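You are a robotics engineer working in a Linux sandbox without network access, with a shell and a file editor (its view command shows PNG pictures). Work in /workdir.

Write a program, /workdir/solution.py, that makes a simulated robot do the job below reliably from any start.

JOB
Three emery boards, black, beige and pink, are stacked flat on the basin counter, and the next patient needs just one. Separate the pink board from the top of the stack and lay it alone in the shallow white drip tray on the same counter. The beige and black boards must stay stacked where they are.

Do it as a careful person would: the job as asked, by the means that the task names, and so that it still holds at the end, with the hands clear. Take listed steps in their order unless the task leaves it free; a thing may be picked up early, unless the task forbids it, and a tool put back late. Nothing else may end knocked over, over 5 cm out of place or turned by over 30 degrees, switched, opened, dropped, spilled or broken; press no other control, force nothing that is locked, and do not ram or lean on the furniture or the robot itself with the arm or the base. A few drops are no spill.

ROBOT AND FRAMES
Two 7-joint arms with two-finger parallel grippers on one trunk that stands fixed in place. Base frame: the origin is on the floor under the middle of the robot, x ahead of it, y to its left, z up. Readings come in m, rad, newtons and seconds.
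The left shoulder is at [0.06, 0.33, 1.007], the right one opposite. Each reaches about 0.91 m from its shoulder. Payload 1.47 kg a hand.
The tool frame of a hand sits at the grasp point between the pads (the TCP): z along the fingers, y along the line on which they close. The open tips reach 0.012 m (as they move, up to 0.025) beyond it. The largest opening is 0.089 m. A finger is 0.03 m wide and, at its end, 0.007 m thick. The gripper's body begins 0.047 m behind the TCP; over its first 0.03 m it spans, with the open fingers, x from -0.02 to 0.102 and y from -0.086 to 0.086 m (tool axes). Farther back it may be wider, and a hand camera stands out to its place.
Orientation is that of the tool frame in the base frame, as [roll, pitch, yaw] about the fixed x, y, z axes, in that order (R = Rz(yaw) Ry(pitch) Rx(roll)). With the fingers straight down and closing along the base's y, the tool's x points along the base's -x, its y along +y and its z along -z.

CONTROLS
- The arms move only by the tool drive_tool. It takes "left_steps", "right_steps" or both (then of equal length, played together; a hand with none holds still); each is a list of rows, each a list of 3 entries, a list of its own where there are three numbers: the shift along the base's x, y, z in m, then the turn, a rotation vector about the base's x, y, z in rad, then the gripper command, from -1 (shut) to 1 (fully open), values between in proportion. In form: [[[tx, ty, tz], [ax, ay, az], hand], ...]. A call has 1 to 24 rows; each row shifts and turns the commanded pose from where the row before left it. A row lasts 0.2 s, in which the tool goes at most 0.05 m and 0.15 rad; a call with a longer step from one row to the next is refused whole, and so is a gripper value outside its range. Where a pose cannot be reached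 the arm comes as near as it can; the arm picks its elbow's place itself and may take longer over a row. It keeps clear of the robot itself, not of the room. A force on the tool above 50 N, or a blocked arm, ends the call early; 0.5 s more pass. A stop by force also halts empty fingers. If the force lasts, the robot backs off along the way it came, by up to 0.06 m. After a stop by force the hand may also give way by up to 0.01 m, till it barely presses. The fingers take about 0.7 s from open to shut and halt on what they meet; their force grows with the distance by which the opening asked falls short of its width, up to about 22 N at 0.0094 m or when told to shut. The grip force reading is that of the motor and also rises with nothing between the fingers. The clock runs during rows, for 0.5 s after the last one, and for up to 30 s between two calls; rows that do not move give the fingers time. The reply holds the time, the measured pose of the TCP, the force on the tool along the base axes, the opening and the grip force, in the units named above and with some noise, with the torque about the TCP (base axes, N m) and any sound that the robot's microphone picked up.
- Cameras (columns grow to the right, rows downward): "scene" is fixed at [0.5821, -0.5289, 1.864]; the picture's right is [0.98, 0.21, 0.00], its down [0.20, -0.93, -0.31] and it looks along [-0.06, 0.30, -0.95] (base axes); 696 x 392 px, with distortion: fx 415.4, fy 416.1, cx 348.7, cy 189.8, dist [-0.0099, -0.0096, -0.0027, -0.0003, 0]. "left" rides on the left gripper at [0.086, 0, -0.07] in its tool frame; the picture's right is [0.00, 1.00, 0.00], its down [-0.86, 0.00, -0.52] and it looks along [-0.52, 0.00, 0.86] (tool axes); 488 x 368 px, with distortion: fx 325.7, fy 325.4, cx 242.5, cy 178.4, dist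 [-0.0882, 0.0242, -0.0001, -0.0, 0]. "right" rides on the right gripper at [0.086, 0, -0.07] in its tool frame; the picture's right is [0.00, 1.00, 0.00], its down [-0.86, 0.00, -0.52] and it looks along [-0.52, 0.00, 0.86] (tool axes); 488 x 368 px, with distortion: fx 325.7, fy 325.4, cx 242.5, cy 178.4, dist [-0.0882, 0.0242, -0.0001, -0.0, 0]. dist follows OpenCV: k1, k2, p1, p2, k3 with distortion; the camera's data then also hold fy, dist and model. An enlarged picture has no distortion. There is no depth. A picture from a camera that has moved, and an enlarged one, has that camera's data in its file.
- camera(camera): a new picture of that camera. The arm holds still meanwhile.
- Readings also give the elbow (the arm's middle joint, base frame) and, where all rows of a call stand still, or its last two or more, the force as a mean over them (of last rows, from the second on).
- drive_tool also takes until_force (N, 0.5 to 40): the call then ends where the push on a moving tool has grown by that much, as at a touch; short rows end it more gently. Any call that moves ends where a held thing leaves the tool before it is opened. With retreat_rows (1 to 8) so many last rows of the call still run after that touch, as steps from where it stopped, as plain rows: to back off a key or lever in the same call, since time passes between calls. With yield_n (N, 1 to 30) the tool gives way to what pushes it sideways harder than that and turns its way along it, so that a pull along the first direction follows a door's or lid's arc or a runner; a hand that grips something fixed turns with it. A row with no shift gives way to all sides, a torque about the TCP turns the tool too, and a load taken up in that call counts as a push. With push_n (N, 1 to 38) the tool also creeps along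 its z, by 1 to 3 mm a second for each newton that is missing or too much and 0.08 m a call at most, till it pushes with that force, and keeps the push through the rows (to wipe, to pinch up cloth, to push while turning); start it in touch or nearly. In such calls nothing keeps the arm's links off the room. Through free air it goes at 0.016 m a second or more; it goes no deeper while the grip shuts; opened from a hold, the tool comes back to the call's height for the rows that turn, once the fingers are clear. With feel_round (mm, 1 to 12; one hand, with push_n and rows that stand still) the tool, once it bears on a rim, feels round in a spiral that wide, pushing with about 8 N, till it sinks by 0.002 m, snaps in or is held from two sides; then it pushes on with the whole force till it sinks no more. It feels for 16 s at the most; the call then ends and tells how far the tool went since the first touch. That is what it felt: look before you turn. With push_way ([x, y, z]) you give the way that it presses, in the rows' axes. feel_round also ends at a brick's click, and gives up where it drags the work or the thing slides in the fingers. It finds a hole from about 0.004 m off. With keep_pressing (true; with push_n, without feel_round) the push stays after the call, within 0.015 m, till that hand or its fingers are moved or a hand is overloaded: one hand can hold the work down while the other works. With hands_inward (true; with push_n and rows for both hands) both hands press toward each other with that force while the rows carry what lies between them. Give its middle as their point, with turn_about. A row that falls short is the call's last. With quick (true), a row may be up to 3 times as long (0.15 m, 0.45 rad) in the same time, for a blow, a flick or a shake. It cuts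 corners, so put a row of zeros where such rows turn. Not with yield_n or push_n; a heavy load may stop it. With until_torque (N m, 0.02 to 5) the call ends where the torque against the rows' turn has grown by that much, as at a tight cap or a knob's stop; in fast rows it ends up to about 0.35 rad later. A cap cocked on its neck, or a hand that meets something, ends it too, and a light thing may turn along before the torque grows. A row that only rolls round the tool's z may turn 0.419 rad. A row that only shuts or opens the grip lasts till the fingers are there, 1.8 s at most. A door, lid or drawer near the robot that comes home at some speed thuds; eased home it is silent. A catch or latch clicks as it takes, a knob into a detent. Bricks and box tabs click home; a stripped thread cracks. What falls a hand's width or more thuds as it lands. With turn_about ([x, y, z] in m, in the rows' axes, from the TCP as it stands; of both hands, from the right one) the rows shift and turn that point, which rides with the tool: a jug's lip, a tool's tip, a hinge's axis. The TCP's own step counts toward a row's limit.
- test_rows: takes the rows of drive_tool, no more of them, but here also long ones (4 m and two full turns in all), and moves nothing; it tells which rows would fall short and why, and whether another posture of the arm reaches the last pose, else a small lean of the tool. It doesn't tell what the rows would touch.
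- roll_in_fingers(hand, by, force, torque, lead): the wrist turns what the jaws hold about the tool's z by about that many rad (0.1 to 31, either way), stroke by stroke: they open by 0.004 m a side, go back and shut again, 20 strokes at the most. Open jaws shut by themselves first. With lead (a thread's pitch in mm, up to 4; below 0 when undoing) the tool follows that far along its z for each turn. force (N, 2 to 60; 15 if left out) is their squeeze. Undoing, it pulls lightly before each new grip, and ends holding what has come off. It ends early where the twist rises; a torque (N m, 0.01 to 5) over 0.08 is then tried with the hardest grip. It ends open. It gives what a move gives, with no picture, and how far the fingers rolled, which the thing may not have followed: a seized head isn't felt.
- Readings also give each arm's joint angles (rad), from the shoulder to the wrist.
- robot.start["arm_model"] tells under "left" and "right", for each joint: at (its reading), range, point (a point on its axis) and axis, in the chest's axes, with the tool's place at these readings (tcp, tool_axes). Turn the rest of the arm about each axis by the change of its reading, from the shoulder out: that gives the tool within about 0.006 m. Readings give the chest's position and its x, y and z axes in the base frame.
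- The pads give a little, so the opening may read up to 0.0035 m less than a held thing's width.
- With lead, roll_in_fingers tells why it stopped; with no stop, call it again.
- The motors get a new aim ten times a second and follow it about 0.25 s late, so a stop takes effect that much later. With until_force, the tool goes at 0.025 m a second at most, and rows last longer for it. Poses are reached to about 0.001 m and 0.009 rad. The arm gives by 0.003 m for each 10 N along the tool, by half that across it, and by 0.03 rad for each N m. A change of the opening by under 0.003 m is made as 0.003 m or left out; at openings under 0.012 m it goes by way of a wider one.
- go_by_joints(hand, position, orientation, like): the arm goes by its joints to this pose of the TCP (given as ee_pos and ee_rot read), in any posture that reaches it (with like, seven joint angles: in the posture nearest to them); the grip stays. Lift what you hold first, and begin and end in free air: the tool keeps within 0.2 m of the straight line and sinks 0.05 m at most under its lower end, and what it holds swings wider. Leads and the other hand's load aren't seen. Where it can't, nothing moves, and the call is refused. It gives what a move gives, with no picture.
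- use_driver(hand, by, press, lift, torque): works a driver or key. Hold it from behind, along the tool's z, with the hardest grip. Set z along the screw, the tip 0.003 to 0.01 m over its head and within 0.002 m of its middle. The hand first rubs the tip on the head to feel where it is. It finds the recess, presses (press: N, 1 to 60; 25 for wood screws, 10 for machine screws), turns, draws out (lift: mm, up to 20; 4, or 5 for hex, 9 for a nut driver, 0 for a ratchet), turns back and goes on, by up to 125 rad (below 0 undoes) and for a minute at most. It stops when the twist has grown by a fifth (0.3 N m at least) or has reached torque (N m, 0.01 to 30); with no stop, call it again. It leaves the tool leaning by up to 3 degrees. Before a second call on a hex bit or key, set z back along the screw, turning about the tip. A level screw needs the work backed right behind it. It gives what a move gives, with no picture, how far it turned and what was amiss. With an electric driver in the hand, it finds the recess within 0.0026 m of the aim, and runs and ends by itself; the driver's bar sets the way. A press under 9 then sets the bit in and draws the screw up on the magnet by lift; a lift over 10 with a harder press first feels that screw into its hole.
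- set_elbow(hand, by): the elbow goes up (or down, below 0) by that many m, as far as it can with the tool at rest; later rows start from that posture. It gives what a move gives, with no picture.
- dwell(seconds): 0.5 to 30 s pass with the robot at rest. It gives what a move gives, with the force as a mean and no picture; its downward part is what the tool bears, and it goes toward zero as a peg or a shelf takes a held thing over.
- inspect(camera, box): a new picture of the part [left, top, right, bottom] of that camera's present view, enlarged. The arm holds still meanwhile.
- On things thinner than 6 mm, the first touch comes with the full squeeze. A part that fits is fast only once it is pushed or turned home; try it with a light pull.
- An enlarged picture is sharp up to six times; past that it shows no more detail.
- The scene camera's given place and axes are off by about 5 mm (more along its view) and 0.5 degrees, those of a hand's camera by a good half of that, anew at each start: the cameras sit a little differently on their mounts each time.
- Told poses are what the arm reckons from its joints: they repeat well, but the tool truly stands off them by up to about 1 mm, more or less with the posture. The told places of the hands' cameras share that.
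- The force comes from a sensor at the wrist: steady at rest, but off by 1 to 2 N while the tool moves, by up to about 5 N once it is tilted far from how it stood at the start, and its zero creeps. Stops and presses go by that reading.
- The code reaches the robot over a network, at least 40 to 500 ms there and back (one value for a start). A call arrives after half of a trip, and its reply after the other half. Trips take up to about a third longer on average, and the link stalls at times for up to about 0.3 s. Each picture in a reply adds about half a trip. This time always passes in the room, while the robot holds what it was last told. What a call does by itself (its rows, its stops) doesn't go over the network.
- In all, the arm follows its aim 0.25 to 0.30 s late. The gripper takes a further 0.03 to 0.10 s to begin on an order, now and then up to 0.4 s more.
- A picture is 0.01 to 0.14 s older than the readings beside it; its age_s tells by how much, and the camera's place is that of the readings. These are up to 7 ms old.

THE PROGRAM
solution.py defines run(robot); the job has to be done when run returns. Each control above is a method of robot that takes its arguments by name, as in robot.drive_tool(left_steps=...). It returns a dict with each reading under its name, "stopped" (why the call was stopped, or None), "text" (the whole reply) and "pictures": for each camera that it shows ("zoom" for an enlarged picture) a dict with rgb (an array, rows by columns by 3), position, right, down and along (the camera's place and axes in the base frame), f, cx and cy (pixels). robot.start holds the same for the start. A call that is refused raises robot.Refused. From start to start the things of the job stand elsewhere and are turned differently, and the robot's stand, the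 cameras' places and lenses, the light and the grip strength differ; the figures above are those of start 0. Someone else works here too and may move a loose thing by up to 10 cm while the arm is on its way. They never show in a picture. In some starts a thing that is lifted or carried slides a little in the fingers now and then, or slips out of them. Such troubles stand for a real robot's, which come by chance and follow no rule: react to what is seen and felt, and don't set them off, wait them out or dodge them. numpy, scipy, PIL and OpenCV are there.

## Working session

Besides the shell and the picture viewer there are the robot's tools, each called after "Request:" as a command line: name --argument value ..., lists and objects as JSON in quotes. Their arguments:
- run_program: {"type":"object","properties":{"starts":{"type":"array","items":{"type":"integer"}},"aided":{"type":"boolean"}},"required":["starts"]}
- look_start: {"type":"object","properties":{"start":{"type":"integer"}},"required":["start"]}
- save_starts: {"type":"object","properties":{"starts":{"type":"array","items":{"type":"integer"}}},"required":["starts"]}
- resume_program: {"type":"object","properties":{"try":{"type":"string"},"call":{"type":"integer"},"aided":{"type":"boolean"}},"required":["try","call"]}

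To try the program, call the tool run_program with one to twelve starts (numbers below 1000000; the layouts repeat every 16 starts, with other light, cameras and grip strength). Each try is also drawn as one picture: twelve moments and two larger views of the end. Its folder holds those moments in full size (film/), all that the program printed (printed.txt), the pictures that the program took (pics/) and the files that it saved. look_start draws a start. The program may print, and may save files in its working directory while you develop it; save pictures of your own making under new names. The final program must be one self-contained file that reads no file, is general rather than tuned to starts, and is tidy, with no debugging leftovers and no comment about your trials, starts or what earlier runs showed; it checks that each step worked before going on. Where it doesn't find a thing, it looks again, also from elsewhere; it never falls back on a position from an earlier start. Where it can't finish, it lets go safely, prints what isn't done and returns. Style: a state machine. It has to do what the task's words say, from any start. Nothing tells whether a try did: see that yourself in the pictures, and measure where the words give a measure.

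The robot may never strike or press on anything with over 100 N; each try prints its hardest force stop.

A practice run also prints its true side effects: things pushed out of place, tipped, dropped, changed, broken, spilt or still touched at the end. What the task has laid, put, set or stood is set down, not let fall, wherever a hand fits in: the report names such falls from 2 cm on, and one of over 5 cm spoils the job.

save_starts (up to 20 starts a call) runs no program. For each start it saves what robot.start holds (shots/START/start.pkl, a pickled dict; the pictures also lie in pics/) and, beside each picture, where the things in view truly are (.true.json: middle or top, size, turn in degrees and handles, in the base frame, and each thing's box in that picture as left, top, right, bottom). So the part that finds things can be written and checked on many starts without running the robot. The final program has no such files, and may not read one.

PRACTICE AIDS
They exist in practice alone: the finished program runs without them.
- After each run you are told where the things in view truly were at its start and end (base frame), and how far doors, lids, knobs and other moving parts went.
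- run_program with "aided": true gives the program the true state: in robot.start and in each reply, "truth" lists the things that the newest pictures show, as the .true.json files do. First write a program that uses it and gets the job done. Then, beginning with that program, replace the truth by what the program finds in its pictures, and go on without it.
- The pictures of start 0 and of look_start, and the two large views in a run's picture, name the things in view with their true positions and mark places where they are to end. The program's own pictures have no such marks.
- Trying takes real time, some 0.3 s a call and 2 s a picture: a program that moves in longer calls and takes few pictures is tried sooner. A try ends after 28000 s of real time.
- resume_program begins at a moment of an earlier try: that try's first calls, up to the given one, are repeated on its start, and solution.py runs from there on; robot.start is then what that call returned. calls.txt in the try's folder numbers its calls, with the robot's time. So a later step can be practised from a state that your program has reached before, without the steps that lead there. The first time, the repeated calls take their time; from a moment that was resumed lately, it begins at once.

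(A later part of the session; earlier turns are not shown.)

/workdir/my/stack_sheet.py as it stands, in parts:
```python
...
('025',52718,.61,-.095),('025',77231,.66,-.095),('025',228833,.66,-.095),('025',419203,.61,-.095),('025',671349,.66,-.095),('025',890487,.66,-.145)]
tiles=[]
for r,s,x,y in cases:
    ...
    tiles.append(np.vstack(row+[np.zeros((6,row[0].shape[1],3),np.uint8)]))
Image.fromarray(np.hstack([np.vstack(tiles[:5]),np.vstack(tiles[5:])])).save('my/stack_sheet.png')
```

Request:
run_program --starts '[957100,535293,228334,42527,93312,457905,441682,76451,255556,98309,581014,448343]'

```text
start 957100: the program ran to its end; ended at 105 s after 66 calls; force stops 0; side effects: none; picture: runs/029_start957100/film.png
truly, at the start (base frame, m): emery board middle [0.61, -0.16, 0.941], turned -90.0 degrees; drip mat top [0.666, -0.422, 0.934], turned -2.0 degrees; emery board middle [0.61, -0.13, 0.932], turned -90.0 degrees; emery board middle [0.61, -0.145, 0.937], turned -90.0 degrees; drip tray middle [0.666, -0.422, 0.934], turned -2.0 degrees; air pump power switch middle [0.753, 0.159, 0.992], turned to -10.0 degrees (shut -10.0, open 10.0)
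truly, at the end (base frame, m): emery board middle [0.668, -0.425, 0.936], turned 178.0 degrees; drip mat top [0.666, -0.422, 0.934], turned -2.0 degrees; pot autoclave start button middle [0.665, 0.367, 0.97], slid to -0.0 (shut 0.0, open 0.003); emery board middle [0.61, -0.145, 0.937], turned -90.0 degrees; emery board middle [0.61, -0.13, 0.932], turned -90.0 degrees; air pump power switch middle [0.753, 0.159, 0.992], turned to -10.0 degrees (shut -10.0, open 10.0)
truly, parts that move: air pump power switch turns from -10 (shut) to 10 (open) degrees: -10 at the start, -10 to -10 on the way, -10 at the end; pot autoclave start button slides from 0 (shut) to 3 (open) mm: -0 at the start, -0 to -0 on the way, -0 at the end; cold tap turns from 0 (shut) to 120 (open) degrees: 0 at the start, 0 to 0 on the way, 0 at the end; hot tap turns from 0 (shut) to 120 (open) degrees: 0 at the start, 0 to 0 on the way, 0 at the end
draw_off: the board has slipped out of the fingers
Done: the pink board lies alone in the drip tray, the other two are still stacked.

start 535293: the program ran to its end; ended at 209 s after 132 calls; force stops 0; side effects: none; picture: runs/029_start535293/film.png
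truly, at the start (base frame, m): emery board middle [0.61, -0.11, 0.941], turned -90.0 degrees; drip mat top [0.686, -0.41, 0.934], turned 174.0 degrees; emery board middle [0.61, -0.08, 0.932], turned -90.0 degrees; emery board middle [0.61, -0.095, 0.937], turned -90.0 degrees; drip tray middle [0.686, -0.41, 0.934], turned 174.0 degrees
truly, at the end (base frame, m): emery board middle [0.687, -0.411, 0.936], turned 176.0 degrees; drip mat top [0.686, -0.41, 0.934], turned 174.0 degrees; emery board middle [0.611, -0.095, 0.937], turned -91.0 degrees
truly, parts that move: cold tap turns from 0 (shut) to 120 (open) degrees: 0 at the start, 0 to 0 on the way, 0 at the end; hot tap turns from 0 (shut) to 120 (open) degrees: 0 at the start, 0 to 0 on the way, 0 at the end; air pump power switch turns from -10 (shut) to 10 (open) degrees: -10 at the start, -10 to -10 on the way, -10 at the end; towel dispenser cover turns from 0 (shut) to 92 (open) degrees: -0 at the start, -0 to -0 on the way, -0 at the end
draw_off: the board has slipped out of the fingers
draw_off: the board has slipped out of the fingers
carry: the board has slipped out of the fingers
Done: the pink board lies alone in the drip tray, the other two are still stacked.

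start 228334: the program ran to its end; ended at 59 s after 35 calls; force stops 0; side effects: none; picture: runs/029_start228334/film.png
truly, at the start (base frame, m): emery board middle [0.61, -0.11, 0.941], turned -90.0 degrees; drip mat top [0.698, -0.403, 0.934], turned -3.0 degrees; emery board middle [0.61, -0.08, 0.932], turned -90.0 degrees; emery board middle [0.61, -0.095, 0.937], turned -90.0 degrees; air pump power switch middle [0.753, 0.209, 0.992], turned to -10.0 degrees (shut -10.0, open 10.0); air pump middle [0.75, 0.25, 0.966], turned -98.0 degrees
truly, at the end (base frame, m): emery board middle [0.694, -0.403, 0.936], turned 178.0 degrees; drip mat top [0.698, -0.403, 0.934], turned -3.0 degrees; pot autoclave start button middle [0.665, 0.417, 0.97], slid to -0.0 (shut 0.0, open 0.003); air pump power switch middle [0.753, 0.209, 0.992], turned to -10.0 degrees (shut -10.0, open 10.0); air pump middle [0.75, 0.25, 0.966], turned -98.0 degrees; emery board middle [0.61, -0.095, 0.937], turned -90.0 degrees
truly, parts that move: air pump power switch turns from -10 (shut) to 10 (open) degrees: -10 at the start, -10 to -10 on the way, -10 at the end; pot autoclave start button slides from 0 (shut) to 3 (open) mm: -0 at the start, -0 to -0 on the way, -0 at the end; cold tap turns from 0 (shut) to 120 (open) degrees: 0 at the start, 0 to 0 on the way, 0 at the end; hot tap turns from 0 (shut) to 120 (open) degrees: 0 at the start, 0 to 0 on the way, 0 at the end
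Done: the pink board lies alone in the drip tray, the other two are still stacked.

start 42527: the program ran to its end; ended at 48 s after 33 calls; force stops 0; side effects: none; picture: runs/029_start42527/film.png
truly, at the start (base frame, m): emery board middle [0.66, -0.11, 0.941], turned -90.0 degrees; drip mat top [0.728, -0.415, 0.934], turned 176.0 degrees
truly, at the end (base frame, m): emery board middle [0.726, -0.416, 0.936], turned 176.0 degrees; drip mat top [0.728, -0.415, 0.934], turned 176.0 degrees
truly, parts that move: cold tap turns from 0 (shut) to 120 (open) degrees: 0 at the start, 0 to 0 on the way, 0 at the end; hot tap turns from 0 (shut) to 120 (open) degrees: 0 at the start, 0 to 0 on the way, 0 at the end; air pump power switch turns from -10 (shut) to 10 (open) degrees: -10 at the start, -10 to -10 on the way, -10 at the end
Done: the pink board lies alone in the drip tray, the other two are still stacked.

start 93312: the program ran to its end; ended at 93 s after 63 calls; force stops 0; side effects: none; picture: runs/029_start93312/film.png
truly, at the start (base frame, m): emery board middle [0.56, -0.16, 0.941], turned -90.0 degrees; drip mat top [0.626, -0.445, 0.934], turned 8.0 degrees; emery board middle [0.56, -0.13, 0.932], turned -90.0 degrees; emery board middle [0.56, -0.145, 0.937], turned -90.0 degrees; drip tray middle [0.626, -0.445, 0.934], turned 8.0 degrees; air pump power switch middle [0.703, 0.159, 0.992], turned to -10.0 degrees (shut -10.0, open 10.0); air pump middle [0.7, 0.2, 0.966], turned -98.0 degrees
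truly, at the end (base frame, m): emery board middle [0.617, -0.443, 0.936], turned -168.0 degrees; drip mat top [0.626, -0.445, 0.934], turned 8.0 degrees; pot autoclave start button middle [0.615, 0.367, 0.97], slid to -0.0 (shut 0.0, open 0.003); emery board middle [0.56, -0.145, 0.937], turned -90.0 degrees; air pump power switch middle [0.703, 0.159, 0.992], turned to -10.0 degrees (shut -10.0, open 10.0); emery board middle [0.56, -0.13, 0.932], turned -90.0 degrees; air pump middle [0.7, 0.2, 0.966], turned -98.0 degrees; drip tray middle [0.626, -0.445, 0.934], turned 8.0 degrees
truly, parts that move: air pump power switch turns from -10 (shut) to 10 (open) degrees: -10 at the start, -10 to -10 on the way, -10 at the end; pot autoclave start button slides from 0 (shut) to 3 (open) mm: -0 at the start, -0 to -0 on the way, -0 at the end; cold tap turns from 0 (shut) to 120 (open) degrees: 0 at the start, 0 to 0 on the way, 0 at the end; hot tap turns from 0 (shut) to 120 (open) degrees: 0 at the start, 0 to 0 on the way, 0 at the end
draw_off: the board has slipped out of the fingers
carry: the board has slipped out of the fingers
Done: the pink board lies alone in the drip tray, the other two are still stacked.

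start 457905: the program ran to its end; ended at 60 s after 34 calls; force stops 0; side effects: none; picture: runs/029_start457905/film.png
truly, at the start (base frame, m): emery board middle [0.66, -0.11, 0.941], turned -90.0 degrees; drip mat top [0.752, -0.387, 0.934], turned -1.0 degrees; emery board middle [0.66, -0.08, 0.932], turned -90.0 degrees; emery board middle [0.66, -0.095, 0.937], turned -90.0 degrees; drip tray middle [0.752, -0.387, 0.934], turned -1.0 degrees
truly, at the end (base frame, m): emery board middle [0.75, -0.39, 0.936], turned 178.0 degrees; drip mat top [0.752, -0.387, 0.934], turned -1.0 degrees
truly, parts that move: air pump power switch turns from -10 (shut) to 10 (open) degrees: -10 at the start, -10 to -10 on the way, -10 at the end; towel dispenser cover turns from 0 (shut) to 92 (open) degrees: -0 at the start, -0 to -0 on the way, -0 at the end
Done: the pink board lies alone in the drip tray, the other two are still stacked.

start 441682: the program ran to its end; ended at 99 s after 68 calls; force stops 0; side effects: none; picture: runs/029_start441682/film.png
truly, at the start (base frame, m): emery board middle [0.61, -0.16, 0.941], turned -90.0 degrees; drip mat top [0.723, -0.429, 0.934], turned -1.0 degrees; emery board middle [0.61, -0.13, 0.932], turned -90.0 degrees; emery board middle [0.61, -0.145, 0.937], turned -90.0 degrees; air pump power switch middle [0.753, 0.159, 0.992], turned to -10.0 degrees (shut -10.0, open 10.0)
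truly, at the end (base frame, m): emery board middle [0.722, -0.432, 0.936], turned 178.0 degrees; drip mat top [0.723, -0.429, 0.934], turned -1.0 degrees; emery board middle [0.61, -0.145, 0.937], turned -90.0 degrees; emery board middle [0.61, -0.13, 0.932], turned -90.0 degrees; air pump power switch middle [0.753, 0.159, 0.992], turned to -10.0 degrees (shut -10.0, open 10.0)
truly, parts that move: air pump power switch turns from -10 (shut) to 10 (open) degrees: -10 at the start, -10 to -10 on the way, -10 at the end; cold tap turns from 0 (shut) to 120 (open) degrees: 0 at the start, 0 to 0 on the way, 0 at the end; hot tap turns from 0 (shut) to 120 (open) degrees: 0 at the start, 0 to 0 on the way, 0 at the end; towel dispenser cover turns from 0 (shut) to 92 (open) degrees: -0 at the start, -0 to -0 on the way, -0 at the end
carry: the board has slipped out of the fingers
Done: the pink board lies alone in the drip tray, the other two are still stacked.

start 76451: the program ran to its end; ended at 225 s after 132 calls; force stops 0; side effects: none; picture: runs/029_start76451/film.png
truly, at the start (base frame, m): emery board middle [0.61, -0.11, 0.941], turned -90.0 degrees; drip mat top [0.676, -0.37, 0.934], turned -5.0 degrees; emery board middle [0.61, -0.08, 0.932], turned -90.0 degrees; emery board middle [0.61, -0.095, 0.937], turned -90.0 degrees; drip tray middle [0.676, -0.37, 0.934], turned -5.0 degrees
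truly, at the end (base frame, m): emery board middle [0.677, -0.376, 0.936], turned 176.0 degrees; drip mat top [0.676, -0.37, 0.934], turned -5.0 degrees; emery board middle [0.61, -0.095, 0.937], turned -90.0 degrees
truly, parts that move: cold tap turns from 0 (shut) to 120 (open) degrees: 0 at the start, 0 to 0 on the way, 0 at the end; hot tap turns from 0 (shut) to 120 (open) degrees: 0 at the start, 0 to 0 on the way, 0 at the end; air pump power switch turns from -10 (shut) to 10 (open) degrees: -10 at the start, -10 to -10 on the way, -10 at the end; towel dispenser cover turns from 0 (shut) to 92 (open) degrees: -0 at the start, -0 to -0 on the way, -0 at the end
draw_off: the board has slipped out of the fingers
draw_off: the board has slipped out of the fingers
carry: the board has slipped out of the fingers
Done: the pink board lies alone in the drip tray, the other two are still stacked.

start 255556: the program ran to its end; ended at 95 s after 63 calls; force stops 0; side effects: none; picture: runs/029_start255556/film.png
truly, at the start (base frame, m): emery board middle [0.61, -0.16, 0.941], turned -90.0 degrees; drip mat top [0.697, -0.455, 0.934], turned 4.0 degrees; pot autoclave start button middle [0.665, 0.367, 0.97], slid to -0.0 (shut 0.0, open 0.003); pot autoclave middle [0.796, 0.456, 1.083], turned -86.0 degrees; toe spreader middle [0.703, 0.671, 0.936]; pot autoclave lid middle [0.794, 0.47, 1.247], turned to -0.0 degrees (shut 0.0, open 95.0); pot autoclave vent knob middle [0.795, 0.463, 1.302], turned to 0.0 degrees (shut 0.0, open 90.0); air pump middle [0.75, 0.2, 0.966], turned -98.0 degrees; pot autoclave latch middle [0.807, 0.298, 1.272], turned to 0.0 degrees (shut 0.0, open 90.0); air pump power switch middle [0.753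, 0.159, 0.992], turned to -10.0 degrees (shut -10.0, open 10.0)
truly, at the end (base frame, m): emery board middle [0.688, -0.456, 0.936], turned -169.0 degrees; drip mat top [0.697, -0.455, 0.934], turned 4.0 degrees; pot autoclave start button middle [0.665, 0.367, 0.97], slid to -0.0 (shut 0.0, open 0.003); pot autoclave middle [0.796, 0.456, 1.083], turned -86.0 degrees; toe spreader middle [0.703, 0.671, 0.936]; pot autoclave lid middle [0.794, 0.47, 1.247], turned to -0.0 degrees (shut 0.0, open 95.0); pot autoclave vent knob middle [0.795, 0.463, 1.302], turned to 0.0 degrees (shut 0.0, open 90.0); emery board middle [0.61, -0.145, 0.937], turned -90.0 degrees; air pump middle [0.75, 0.2, 0.966], turned -98.0 degrees; emery board middle [0.61, -0.13, 0.932], turned -90.0 degrees; pot autoclave latch middle [0.807, 0.298, 1.272], turned to 0.0 degrees (shut 0.0, open 90.0); air pump power switch middle [0.753, 0.159, 0.992], turned to -10.0 degrees (shut -10.0, open 10.0)
truly, parts that move: pot autoclave start button slides from 0 (shut) to 3 (open) mm: -0 at the start, -0 to -0 on the way, -0 at the end; pot autoclave lid turns from 0 (shut) to 95 (open) degrees: -0 at the start, -0 to -0 on the way, -0 at the end; pot autoclave vent knob turns from 0 (shut) to 90 (open) degrees: 0 at the start, 0 to 0 on the way, 0 at the end; pot autoclave latch turns from 0 (shut) to 90 (open) degrees: 0 at the start, 0 to 0 on the way, 0 at the end; air pump power switch turns from -10 (shut) to 10 (open) degrees: -10 at the start, -10 to -10 on the way, -10 at the end; cold tap turns from 0 (shut) to 120 (open) degrees: 0 at the start, 0 to 0 on the way, 0 at the end; hot tap turns from 0 (shut) to 120 (open) degrees: 0 at the start, 0 to 0 on the way, 0 at the end;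 towel dispenser cover turns from 0 (shut) to 92 (open) degrees: -0 at the start, -0 to -0 on the way, -0 at the end
carry: the board has slipped out of the fingers
carry: the board has slipped out of the fingers
Done: the pink board lies alone in the drip tray, the other two are still stacked.

start 98309: the program ran to its end; ended at 53 s after 33 calls; force stops 0; side effects: none; picture: runs/029_start98309/film.png
truly, at the start (base frame, m): emery board middle [0.66, -0.11, 0.941], turned -90.0 degrees; drip mat top [0.731, -0.379, 0.934], turned -3.0 degrees; pot autoclave start button middle [0.715, 0.417, 0.97], slid to -0.0 (shut 0.0, open 0.003); pot autoclave middle [0.846, 0.506, 1.083], turned -86.0 degrees; emery board middle [0.66, -0.095, 0.937], turned -90.0 degrees; emery board middle [0.66, -0.08, 0.932], turned -90.0 degrees
truly, at the end (base frame, m): emery board middle [0.73, -0.379, 0.936], turned 178.0 degrees; drip mat top [0.731, -0.379, 0.934], turned -3.0 degrees; pot autoclave start button middle [0.715, 0.417, 0.97], slid to -0.0 (shut 0.0, open 0.003); pot autoclave middle [0.846, 0.506, 1.083], turned -86.0 degrees
truly, parts that move: pot autoclave start button slides from 0 (shut) to 3 (open) mm: -0 at the start, -0 to -0 on the way, -0 at the end; cold tap turns from 0 (shut) to 120 (open) degrees: 0 at the start, 0 to 0 on the way, 0 at the end; towel dispenser cover turns from 0 (shut) to 92 (open) degrees: -0 at the start, -0 to -0 on the way, -0 at the end
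Done: the pink board lies alone in the drip tray, the other two are still stacked.

start 581014: the program ran to its end; ended at 56 s after 34 calls; force stops 0; side effects: none; picture: runs/029_start581014/film.png
truly, at the start (base frame, m): emery board middle [0.56, -0.11, 0.941], turned -90.0 degrees; drip mat top [0.654, -0.372, 0.934], turned -11.0 degrees; emery board middle [0.56, -0.08, 0.932], turned -90.0 degrees; emery board middle [0.56, -0.095, 0.937], turned -90.0 degrees; air pump power switch middle [0.703, 0.209, 0.992], turned to -10.0 degrees (shut -10.0, open 10.0); drip tray middle [0.654, -0.372, 0.934], turned -11.0 degrees; air pump middle [0.7, 0.25, 0.966], turned -98.0 degrees
truly, at the end (base frame, m): emery board middle [0.654, -0.373, 0.936], turned 173.0 degrees; drip mat top [0.654, -0.372, 0.934], turned -11.0 degrees; pot autoclave start button middle [0.615, 0.417, 0.97], slid to -0.0 (shut 0.0, open 0.003); air pump power switch middle [0.703, 0.209, 0.992], turned to -10.0 degrees (shut -10.0, open 10.0); air pump middle [0.7, 0.25, 0.966], turned -98.0 degrees; emery board middle [0.56, -0.095, 0.937], turned -90.0 degrees; emery board middle [0.56, -0.08, 0.932], turned -90.0 degrees; drip tray middle [0.654, -0.372, 0.934], turned -11.0 degrees
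truly, parts that move: air pump power switch turns from -10 (shut) to 10 (open) degrees: -10 at the start, -10 to -10 on the way, -10 at the end; pot autoclave start button slides from 0 (shut) to 3 (open) mm: -0 at the start, -0 to -0 on the way, -0 at the end; cold tap turns from 0 (shut) to 120 (open) degrees: 0 at the start, 0 to 0 on the way, 0 at the end; hot tap turns from 0 (shut) to 120 (open) degrees: 0 at the start, 0 to 0 on the way, 0 at the end
Done: the pink board lies alone in the drip tray, the other two are still stacked.

start 448343: the program ran to its end; ended at 96 s after 65 calls; force stops 0; side effects: none; picture: runs/029_start448343/film.png
truly, at the start (base frame, m): emery board middle [0.66, -0.16, 0.941], turned -90.0 degrees; drip mat top [0.75, -0.424, 0.934], turned 169.0 degrees; pot autoclave start button middle [0.715, 0.367, 0.97], slid to -0.0 (shut 0.0, open 0.003)
truly, at the end (base frame, m): emery board middle [0.752, -0.428, 0.936], turned 173.0 degrees; drip mat top [0.75, -0.424, 0.934], turned 169.0 degrees; pot autoclave start button middle [0.715, 0.367, 0.97], slid to -0.0 (shut 0.0, open 0.003)
truly, parts that move: pot autoclave start button slides from 0 (shut) to 3 (open) mm: -0 at the start, -0 to -0 on the way, -0 at the end; cold tap turns from 0 (shut) to 120 (open) degrees: 0 at the start, 0 to 0 on the way, 0 at the end; hot tap turns from 0 (shut) to 120 (open) degrees: 0 at the start, 0 to 0 on the way, 0 at the end; towel dispenser cover turns from 0 (shut) to 92 (open) degrees: -0 at the start, -0 to -0 on the way, -0 at the end
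draw_off: the board has slipped out of the fingers
Done: the pink board lies alone in the drip tray, the other two are still stacked.
```

```bash
cd /workdir; cat my/slips.py | head -30; (cat my/main.py; echo; echo "PINCH_OPENING=0.0") > solution.py
python3 - <<'E'
s=open('my/stack_sheet.py').read()
a=s.index('cases=[');b=s.index('tiles=[]')
s=s[:a]+"""cases=[('028',161377,.66,-.095),('028',685747,.61,-.095),('028',79157,.66,-.095),('028',565111,.66,-.145),('029',535293,.61,-.095),('029',228334,.61,-.095),
('029',42527,.66,-.095),('029',457905,.66,-.095),('029',76451,.61,-.095),('029',98309,.66,-.095),('029',448343,.66,-.145),('029',957100,.61,-.145)]
"""+s[b:]
s=s.replace('tiles[:5]','tiles[:6]').replace('tiles[5:]','tiles[6:]').replace('stack_sheet.png','stack_sheet2.png')
open('my/stack_sheet2.py','w').write(s)
E
python3 my/stack_sheet2.py
```

```text
import glob,re,sys,numpy as np
for f in sorted(glob.glob('/workdir/runs/*/printed.txt')):
    L=open(f).read().split('\n')
    for i,l in enumerate(L):
        if 'held thing left' in l and re.match(r'\d',l):
            pics=[(j,x) for j,x in enumerate(L) if ' PIC ' in x and 'emer' in x]
            b=[x for j,x in pics if j<i];a=[x for j,x in pics if j>i]
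            g=lambda x:re.search(r"'emer', (\[.*?\], [-\d.]+, \w+)",x).group(1)
            print(f.split('/')[-2],' '.join(l.split()[1:9])[:75],re.search(r'row \d+',l).group(0),'| before',g(b[-1]) if b else None,'| after',g(a[0]) if a else None)
```

Request:
run_program --starts '[342752,957100,535293,93312,441682,76451]' --aided true

```text
start 342752: the program ran to its end; ended at 94 s after 64 calls; force stops 0; side effects: none; picture: runs/030_start342752/film.png
truly, at the start (base frame, m): emery board middle [0.56, -0.16, 0.941], turned -90.0 degrees; drip mat top [0.626, -0.445, 0.934], turned 8.0 degrees; drip tray middle [0.626, -0.445, 0.934], turned 8.0 degrees; pot autoclave start button middle [0.615, 0.367, 0.97], slid to -0.0 (shut 0.0, open 0.003); emery board middle [0.56, -0.145, 0.937], turned -90.0 degrees; emery board middle [0.56, -0.13, 0.932], turned -90.0 degrees; pot autoclave lid middle [0.744, 0.47, 1.247], turned to -0.0 degrees (shut 0.0, open 95.0); cotton jar lid middle [0.86, -0.362, 1.06], turned -90.0 degrees; pot autoclave middle [0.746, 0.455, 1.083], turned -86.0 degrees; cotton jar middle [0.86, -0.362, 1.001], turned -90.0 degrees
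truly, at the end (base frame, m): emery board middle [0.626, -0.445, 0.936], turned -172.0 degrees; drip mat top [0.626, -0.445, 0.934], turned 8.0 degrees; pot autoclave start button middle [0.615, 0.367, 0.97], slid to -0.0 (shut 0.0, open 0.003); emery board middle [0.561, -0.145, 0.937], turned -90.0 degrees; emery board middle [0.56, -0.13, 0.932], turned -90.0 degrees; pot autoclave lid middle [0.744, 0.47, 1.247], turned to -0.0 degrees (shut 0.0, open 95.0); pot autoclave middle [0.746, 0.455, 1.083], turned -86.0 degrees; drip tray middle [0.626, -0.445, 0.934], turned 8.0 degrees
truly, parts that move: pot autoclave start button slides from 0 (shut) to 3 (open) mm: -0 at the start, -0 to -0 on the way, -0 at the end; pot autoclave lid turns from 0 (shut) to 95 (open) degrees: -0 at the start, -0 to -0 on the way, -0 at the end; cold tap turns from 0 (shut) to 120 (open) degrees: 0 at the start, 0 to 0 on the way, 0 at the end; air pump power switch turns from -10 (shut) to 10 (open) degrees: -10 at the start, -10 to -10 on the way, -10 at the end; towel dispenser cover turns from 0 (shut) to 92 (open) degrees: -0 at the start, -0 to -0 on the way, -0 at the end
lift: the board has slipped out of the fingers
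Done: the pink board lies alone in the drip tray, the other two are still stacked.

start 957100: the program ran to its end; ended at 131 s after 84 calls; force stops 0; side effects: none; picture: runs/030_start957100/film.png
truly, at the start (base frame, m): emery board middle [0.61, -0.16, 0.941], turned -90.0 degrees; drip mat top [0.666, -0.422, 0.934], turned -2.0 degrees; emery board middle [0.61, -0.13, 0.932], turned -90.0 degrees; emery board middle [0.61, -0.145, 0.937], turned -90.0 degrees; drip tray middle [0.666, -0.422, 0.934], turned -2.0 degrees; air pump power switch middle [0.753, 0.159, 0.992], turned to -10.0 degrees (shut -10.0, open 10.0)
truly, at the end (base frame, m): emery board middle [0.664, -0.424, 0.936], turned 178.0 degrees; drip mat top [0.666, -0.422, 0.934], turned -2.0 degrees; pot autoclave start button middle [0.665, 0.367, 0.97], slid to -0.0 (shut 0.0, open 0.003); emery board middle [0.61, -0.145, 0.937], turned -90.0 degrees; emery board middle [0.61, -0.13, 0.932], turned -90.0 degrees; air pump power switch middle [0.753, 0.159, 0.992], turned to -10.0 degrees (shut -10.0, open 10.0)
truly, parts that move: air pump power switch turns from -10 (shut) to 10 (open) degrees: -10 at the start, -10 to -10 on the way, -10 at the end; pot autoclave start button slides from 0 (shut) to 3 (open) mm: -0 at the start, -0 to -0 on the way, -0 at the end; cold tap turns from 0 (shut) to 120 (open) degrees: 0 at the start, 0 to 0 on the way, 0 at the end; hot tap turns from 0 (shut) to 120 (open) degrees: 0 at the start, 0 to 0 on the way, 0 at the end
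carry: the board has slipped out of the fingers
line_up: the pink board is not where it should be
Done: the pink board lies alone in the drip tray, the other two are still stacked.

start 535293: the program ran to its end; ended at 54 s after 34 calls; force stops 0; side effects: none; picture: runs/030_start535293/film.png
truly, at the start (base frame, m): emery board middle [0.61, -0.11, 0.941], turned -90.0 degrees; drip mat top [0.686, -0.41, 0.934], turned 174.0 degrees; emery board middle [0.61, -0.08, 0.932], turned -90.0 degrees; emery board middle [0.61, -0.095, 0.937], turned -90.0 degrees; drip tray middle [0.686, -0.41, 0.934], turned 174.0 degrees
truly, at the end (base frame, m): emery board middle [0.694, -0.411, 0.936], turned 174.0 degrees; drip mat top [0.686, -0.41, 0.934], turned 174.0 degrees; emery board middle [0.61, -0.095, 0.937], turned -90.0 degrees
truly, parts that move: cold tap turns from 0 (shut) to 120 (open) degrees: 0 at the start, 0 to 0 on the way, 0 at the end; hot tap turns from 0 (shut) to 120 (open) degrees: 0 at the start, 0 to 0 on the way, 0 at the end; air pump power switch turns from -10 (shut) to 10 (open) degrees: -10 at the start, -10 to -10 on the way, -10 at the end; towel dispenser cover turns from 0 (shut) to 92 (open) degrees: -0 at the start, -0 to -0 on the way, -0 at the end
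Done: the pink board lies alone in the drip tray, the other two are still stacked.

start 93312: the program ran to its end; ended at 298 s after 197 calls; force stops 0; side effects: none; picture: runs/030_start93312/film.png
truly, at the start (base frame, m): emery board middle [0.56, -0.16, 0.941], turned -90.0 degrees; drip mat top [0.626, -0.445, 0.934], turned 8.0 degrees; emery board middle [0.56, -0.13, 0.932], turned -90.0 degrees; emery board middle [0.56, -0.145, 0.937], turned -90.0 degrees; drip tray middle [0.626, -0.445, 0.934], turned 8.0 degrees; air pump power switch middle [0.703, 0.159, 0.992], turned to -10.0 degrees (shut -10.0, open 10.0); air pump middle [0.7, 0.2, 0.966], turned -98.0 degrees
truly, at the end (base frame, m): emery board middle [0.625, -0.446, 0.936], turned -172.0 degrees; drip mat top [0.629, -0.447, 0.934], turned 8.0 degrees; pot autoclave start button middle [0.615, 0.367, 0.97], slid to -0.0 (shut 0.0, open 0.003); emery board middle [0.56, -0.145, 0.937], turned -90.0 degrees; air pump power switch middle [0.703, 0.159, 0.992], turned to -10.0 degrees (shut -10.0, open 10.0); emery board middle [0.56, -0.13, 0.932], turned -90.0 degrees; air pump middle [0.7, 0.2, 0.966], turned -98.0 degrees
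truly, parts that move: air pump power switch turns from -10 (shut) to 10 (open) degrees: -10 at the start, -10 to -10 on the way, -10 at the end; pot autoclave start button slides from 0 (shut) to 3 (open) mm: -0 at the start, -0 to -0 on the way, -0 at the end; cold tap turns from 0 (shut) to 120 (open) degrees: 0 at the start, 0 to 0 on the way, 0 at the end; hot tap turns from 0 (shut) to 120 (open) degrees: 0 at the start, 0 to 0 on the way, 0 at the end
draw_off: the board has slipped out of the fingers
carry: the board has slipped out of the fingers
lift: the board has slipped out of the fingers
pinch: the fingers did not get hold of the board's edges
Done: the pink board lies alone in the drip tray, the other two are still stacked.

start 441682: the program ran to its end; ended at 98 s after 69 calls; force stops 0; side effects: none; picture: runs/030_start441682/film.png
truly, at the start (base frame, m): emery board middle [0.61, -0.16, 0.941], turned -90.0 degrees; drip mat top [0.723, -0.429, 0.934], turned -1.0 degrees; emery board middle [0.61, -0.13, 0.932], turned -90.0 degrees; emery board middle [0.61, -0.145, 0.937], turned -90.0 degrees; air pump power switch middle [0.753, 0.159, 0.992], turned to -10.0 degrees (shut -10.0, open 10.0)
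truly, at the end (base frame, m): emery board middle [0.727, -0.433, 0.936], turned 178.0 degrees; drip mat top [0.723, -0.429, 0.934], turned -1.0 degrees; emery board middle [0.61, -0.145, 0.937], turned -90.0 degrees; emery board middle [0.61, -0.13, 0.932], turned -90.0 degrees; air pump power switch middle [0.753, 0.159, 0.992], turned to -10.0 degrees (shut -10.0, open 10.0)
truly, parts that move: air pump power switch turns from -10 (shut) to 10 (open) degrees: -10 at the start, -10 to -10 on the way, -10 at the end; cold tap turns from 0 (shut) to 120 (open) degrees: 0 at the start, 0 to 0 on the way, 0 at the end; hot tap turns from 0 (shut) to 120 (open) degrees: 0 at the start, 0 to 0 on the way, 0 at the end; towel dispenser cover turns from 0 (shut) to 92 (open) degrees: -0 at the start, -0 to -0 on the way, -0 at the end
carry: the board has slipped out of the fingers
Done: the pink board lies alone in the drip tray, the other two are still stacked.

start 76451: the program ran to its end; ended at 113 s after 67 calls; force stops 0; side effects: none; picture: runs/030_start76451/film.png
truly, at the start (base frame, m): emery board middle [0.61, -0.11, 0.941], turned -90.0 degrees; drip mat top [0.676, -0.37, 0.934], turned -5.0 degrees; emery board middle [0.61, -0.08, 0.932], turned -90.0 degrees; emery board middle [0.61, -0.095, 0.937], turned -90.0 degrees; drip tray middle [0.676, -0.37, 0.934], turned -5.0 degrees
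truly, at the end (base frame, m): emery board middle [0.679, -0.375, 0.936], turned 176.0 degrees; drip mat top [0.676, -0.37, 0.934], turned -5.0 degrees; emery board middle [0.61, -0.095, 0.937], turned -90.0 degrees
truly, parts that move: cold tap turns from 0 (shut) to 120 (open) degrees: 0 at the start, 0 to 0 on the way, 0 at the end; hot tap turns from 0 (shut) to 120 (open) degrees: 0 at the start, 0 to 0 on the way, 0 at the end; air pump power switch turns from -10 (shut) to 10 (open) degrees: -10 at the start, -10 to -10 on the way, -10 at the end; towel dispenser cover turns from 0 (shut) to 92 (open) degrees: -0 at the start, -0 to -0 on the way, -0 at the end
draw_off: the board has slipped out of the fingers
Done: the pink board lies alone in the drip tray, the other two are still stacked.
```

View /workdir/my/stack_sheet2.png

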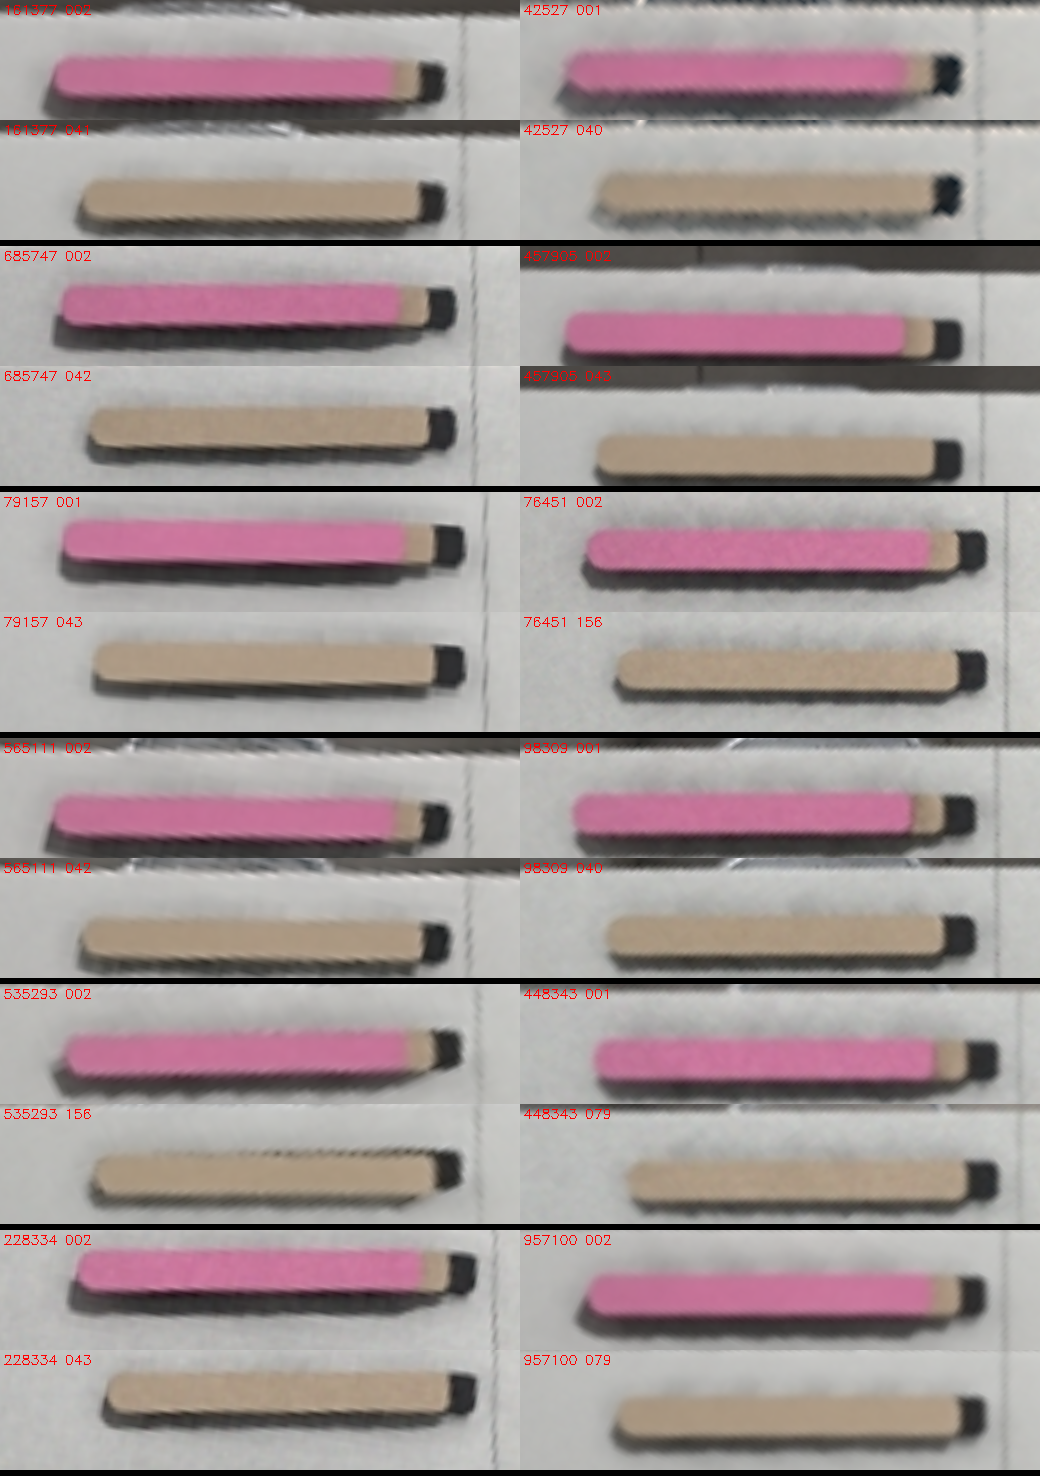

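```bash
cd /workdir; cp my/main.py solution.py; cmp solution.py runs/029_start957100/solution.py && echo "identical to the version of runs 028 and 029"; python3 -c "
import random,glob
random.seed(11)
s=[random.randrange(200,62000)*16+k%16 for k in range(8,20)];print(s,[x for x in s if glob.glob(f'runs/*_start{x}')])"
```

```text
identical to the version of runs 028 and 029
[477560, 911001, 590170, 901691, 972316, 822365, 491470, 476991, 535696, 899777, 619106, 202323] []
```

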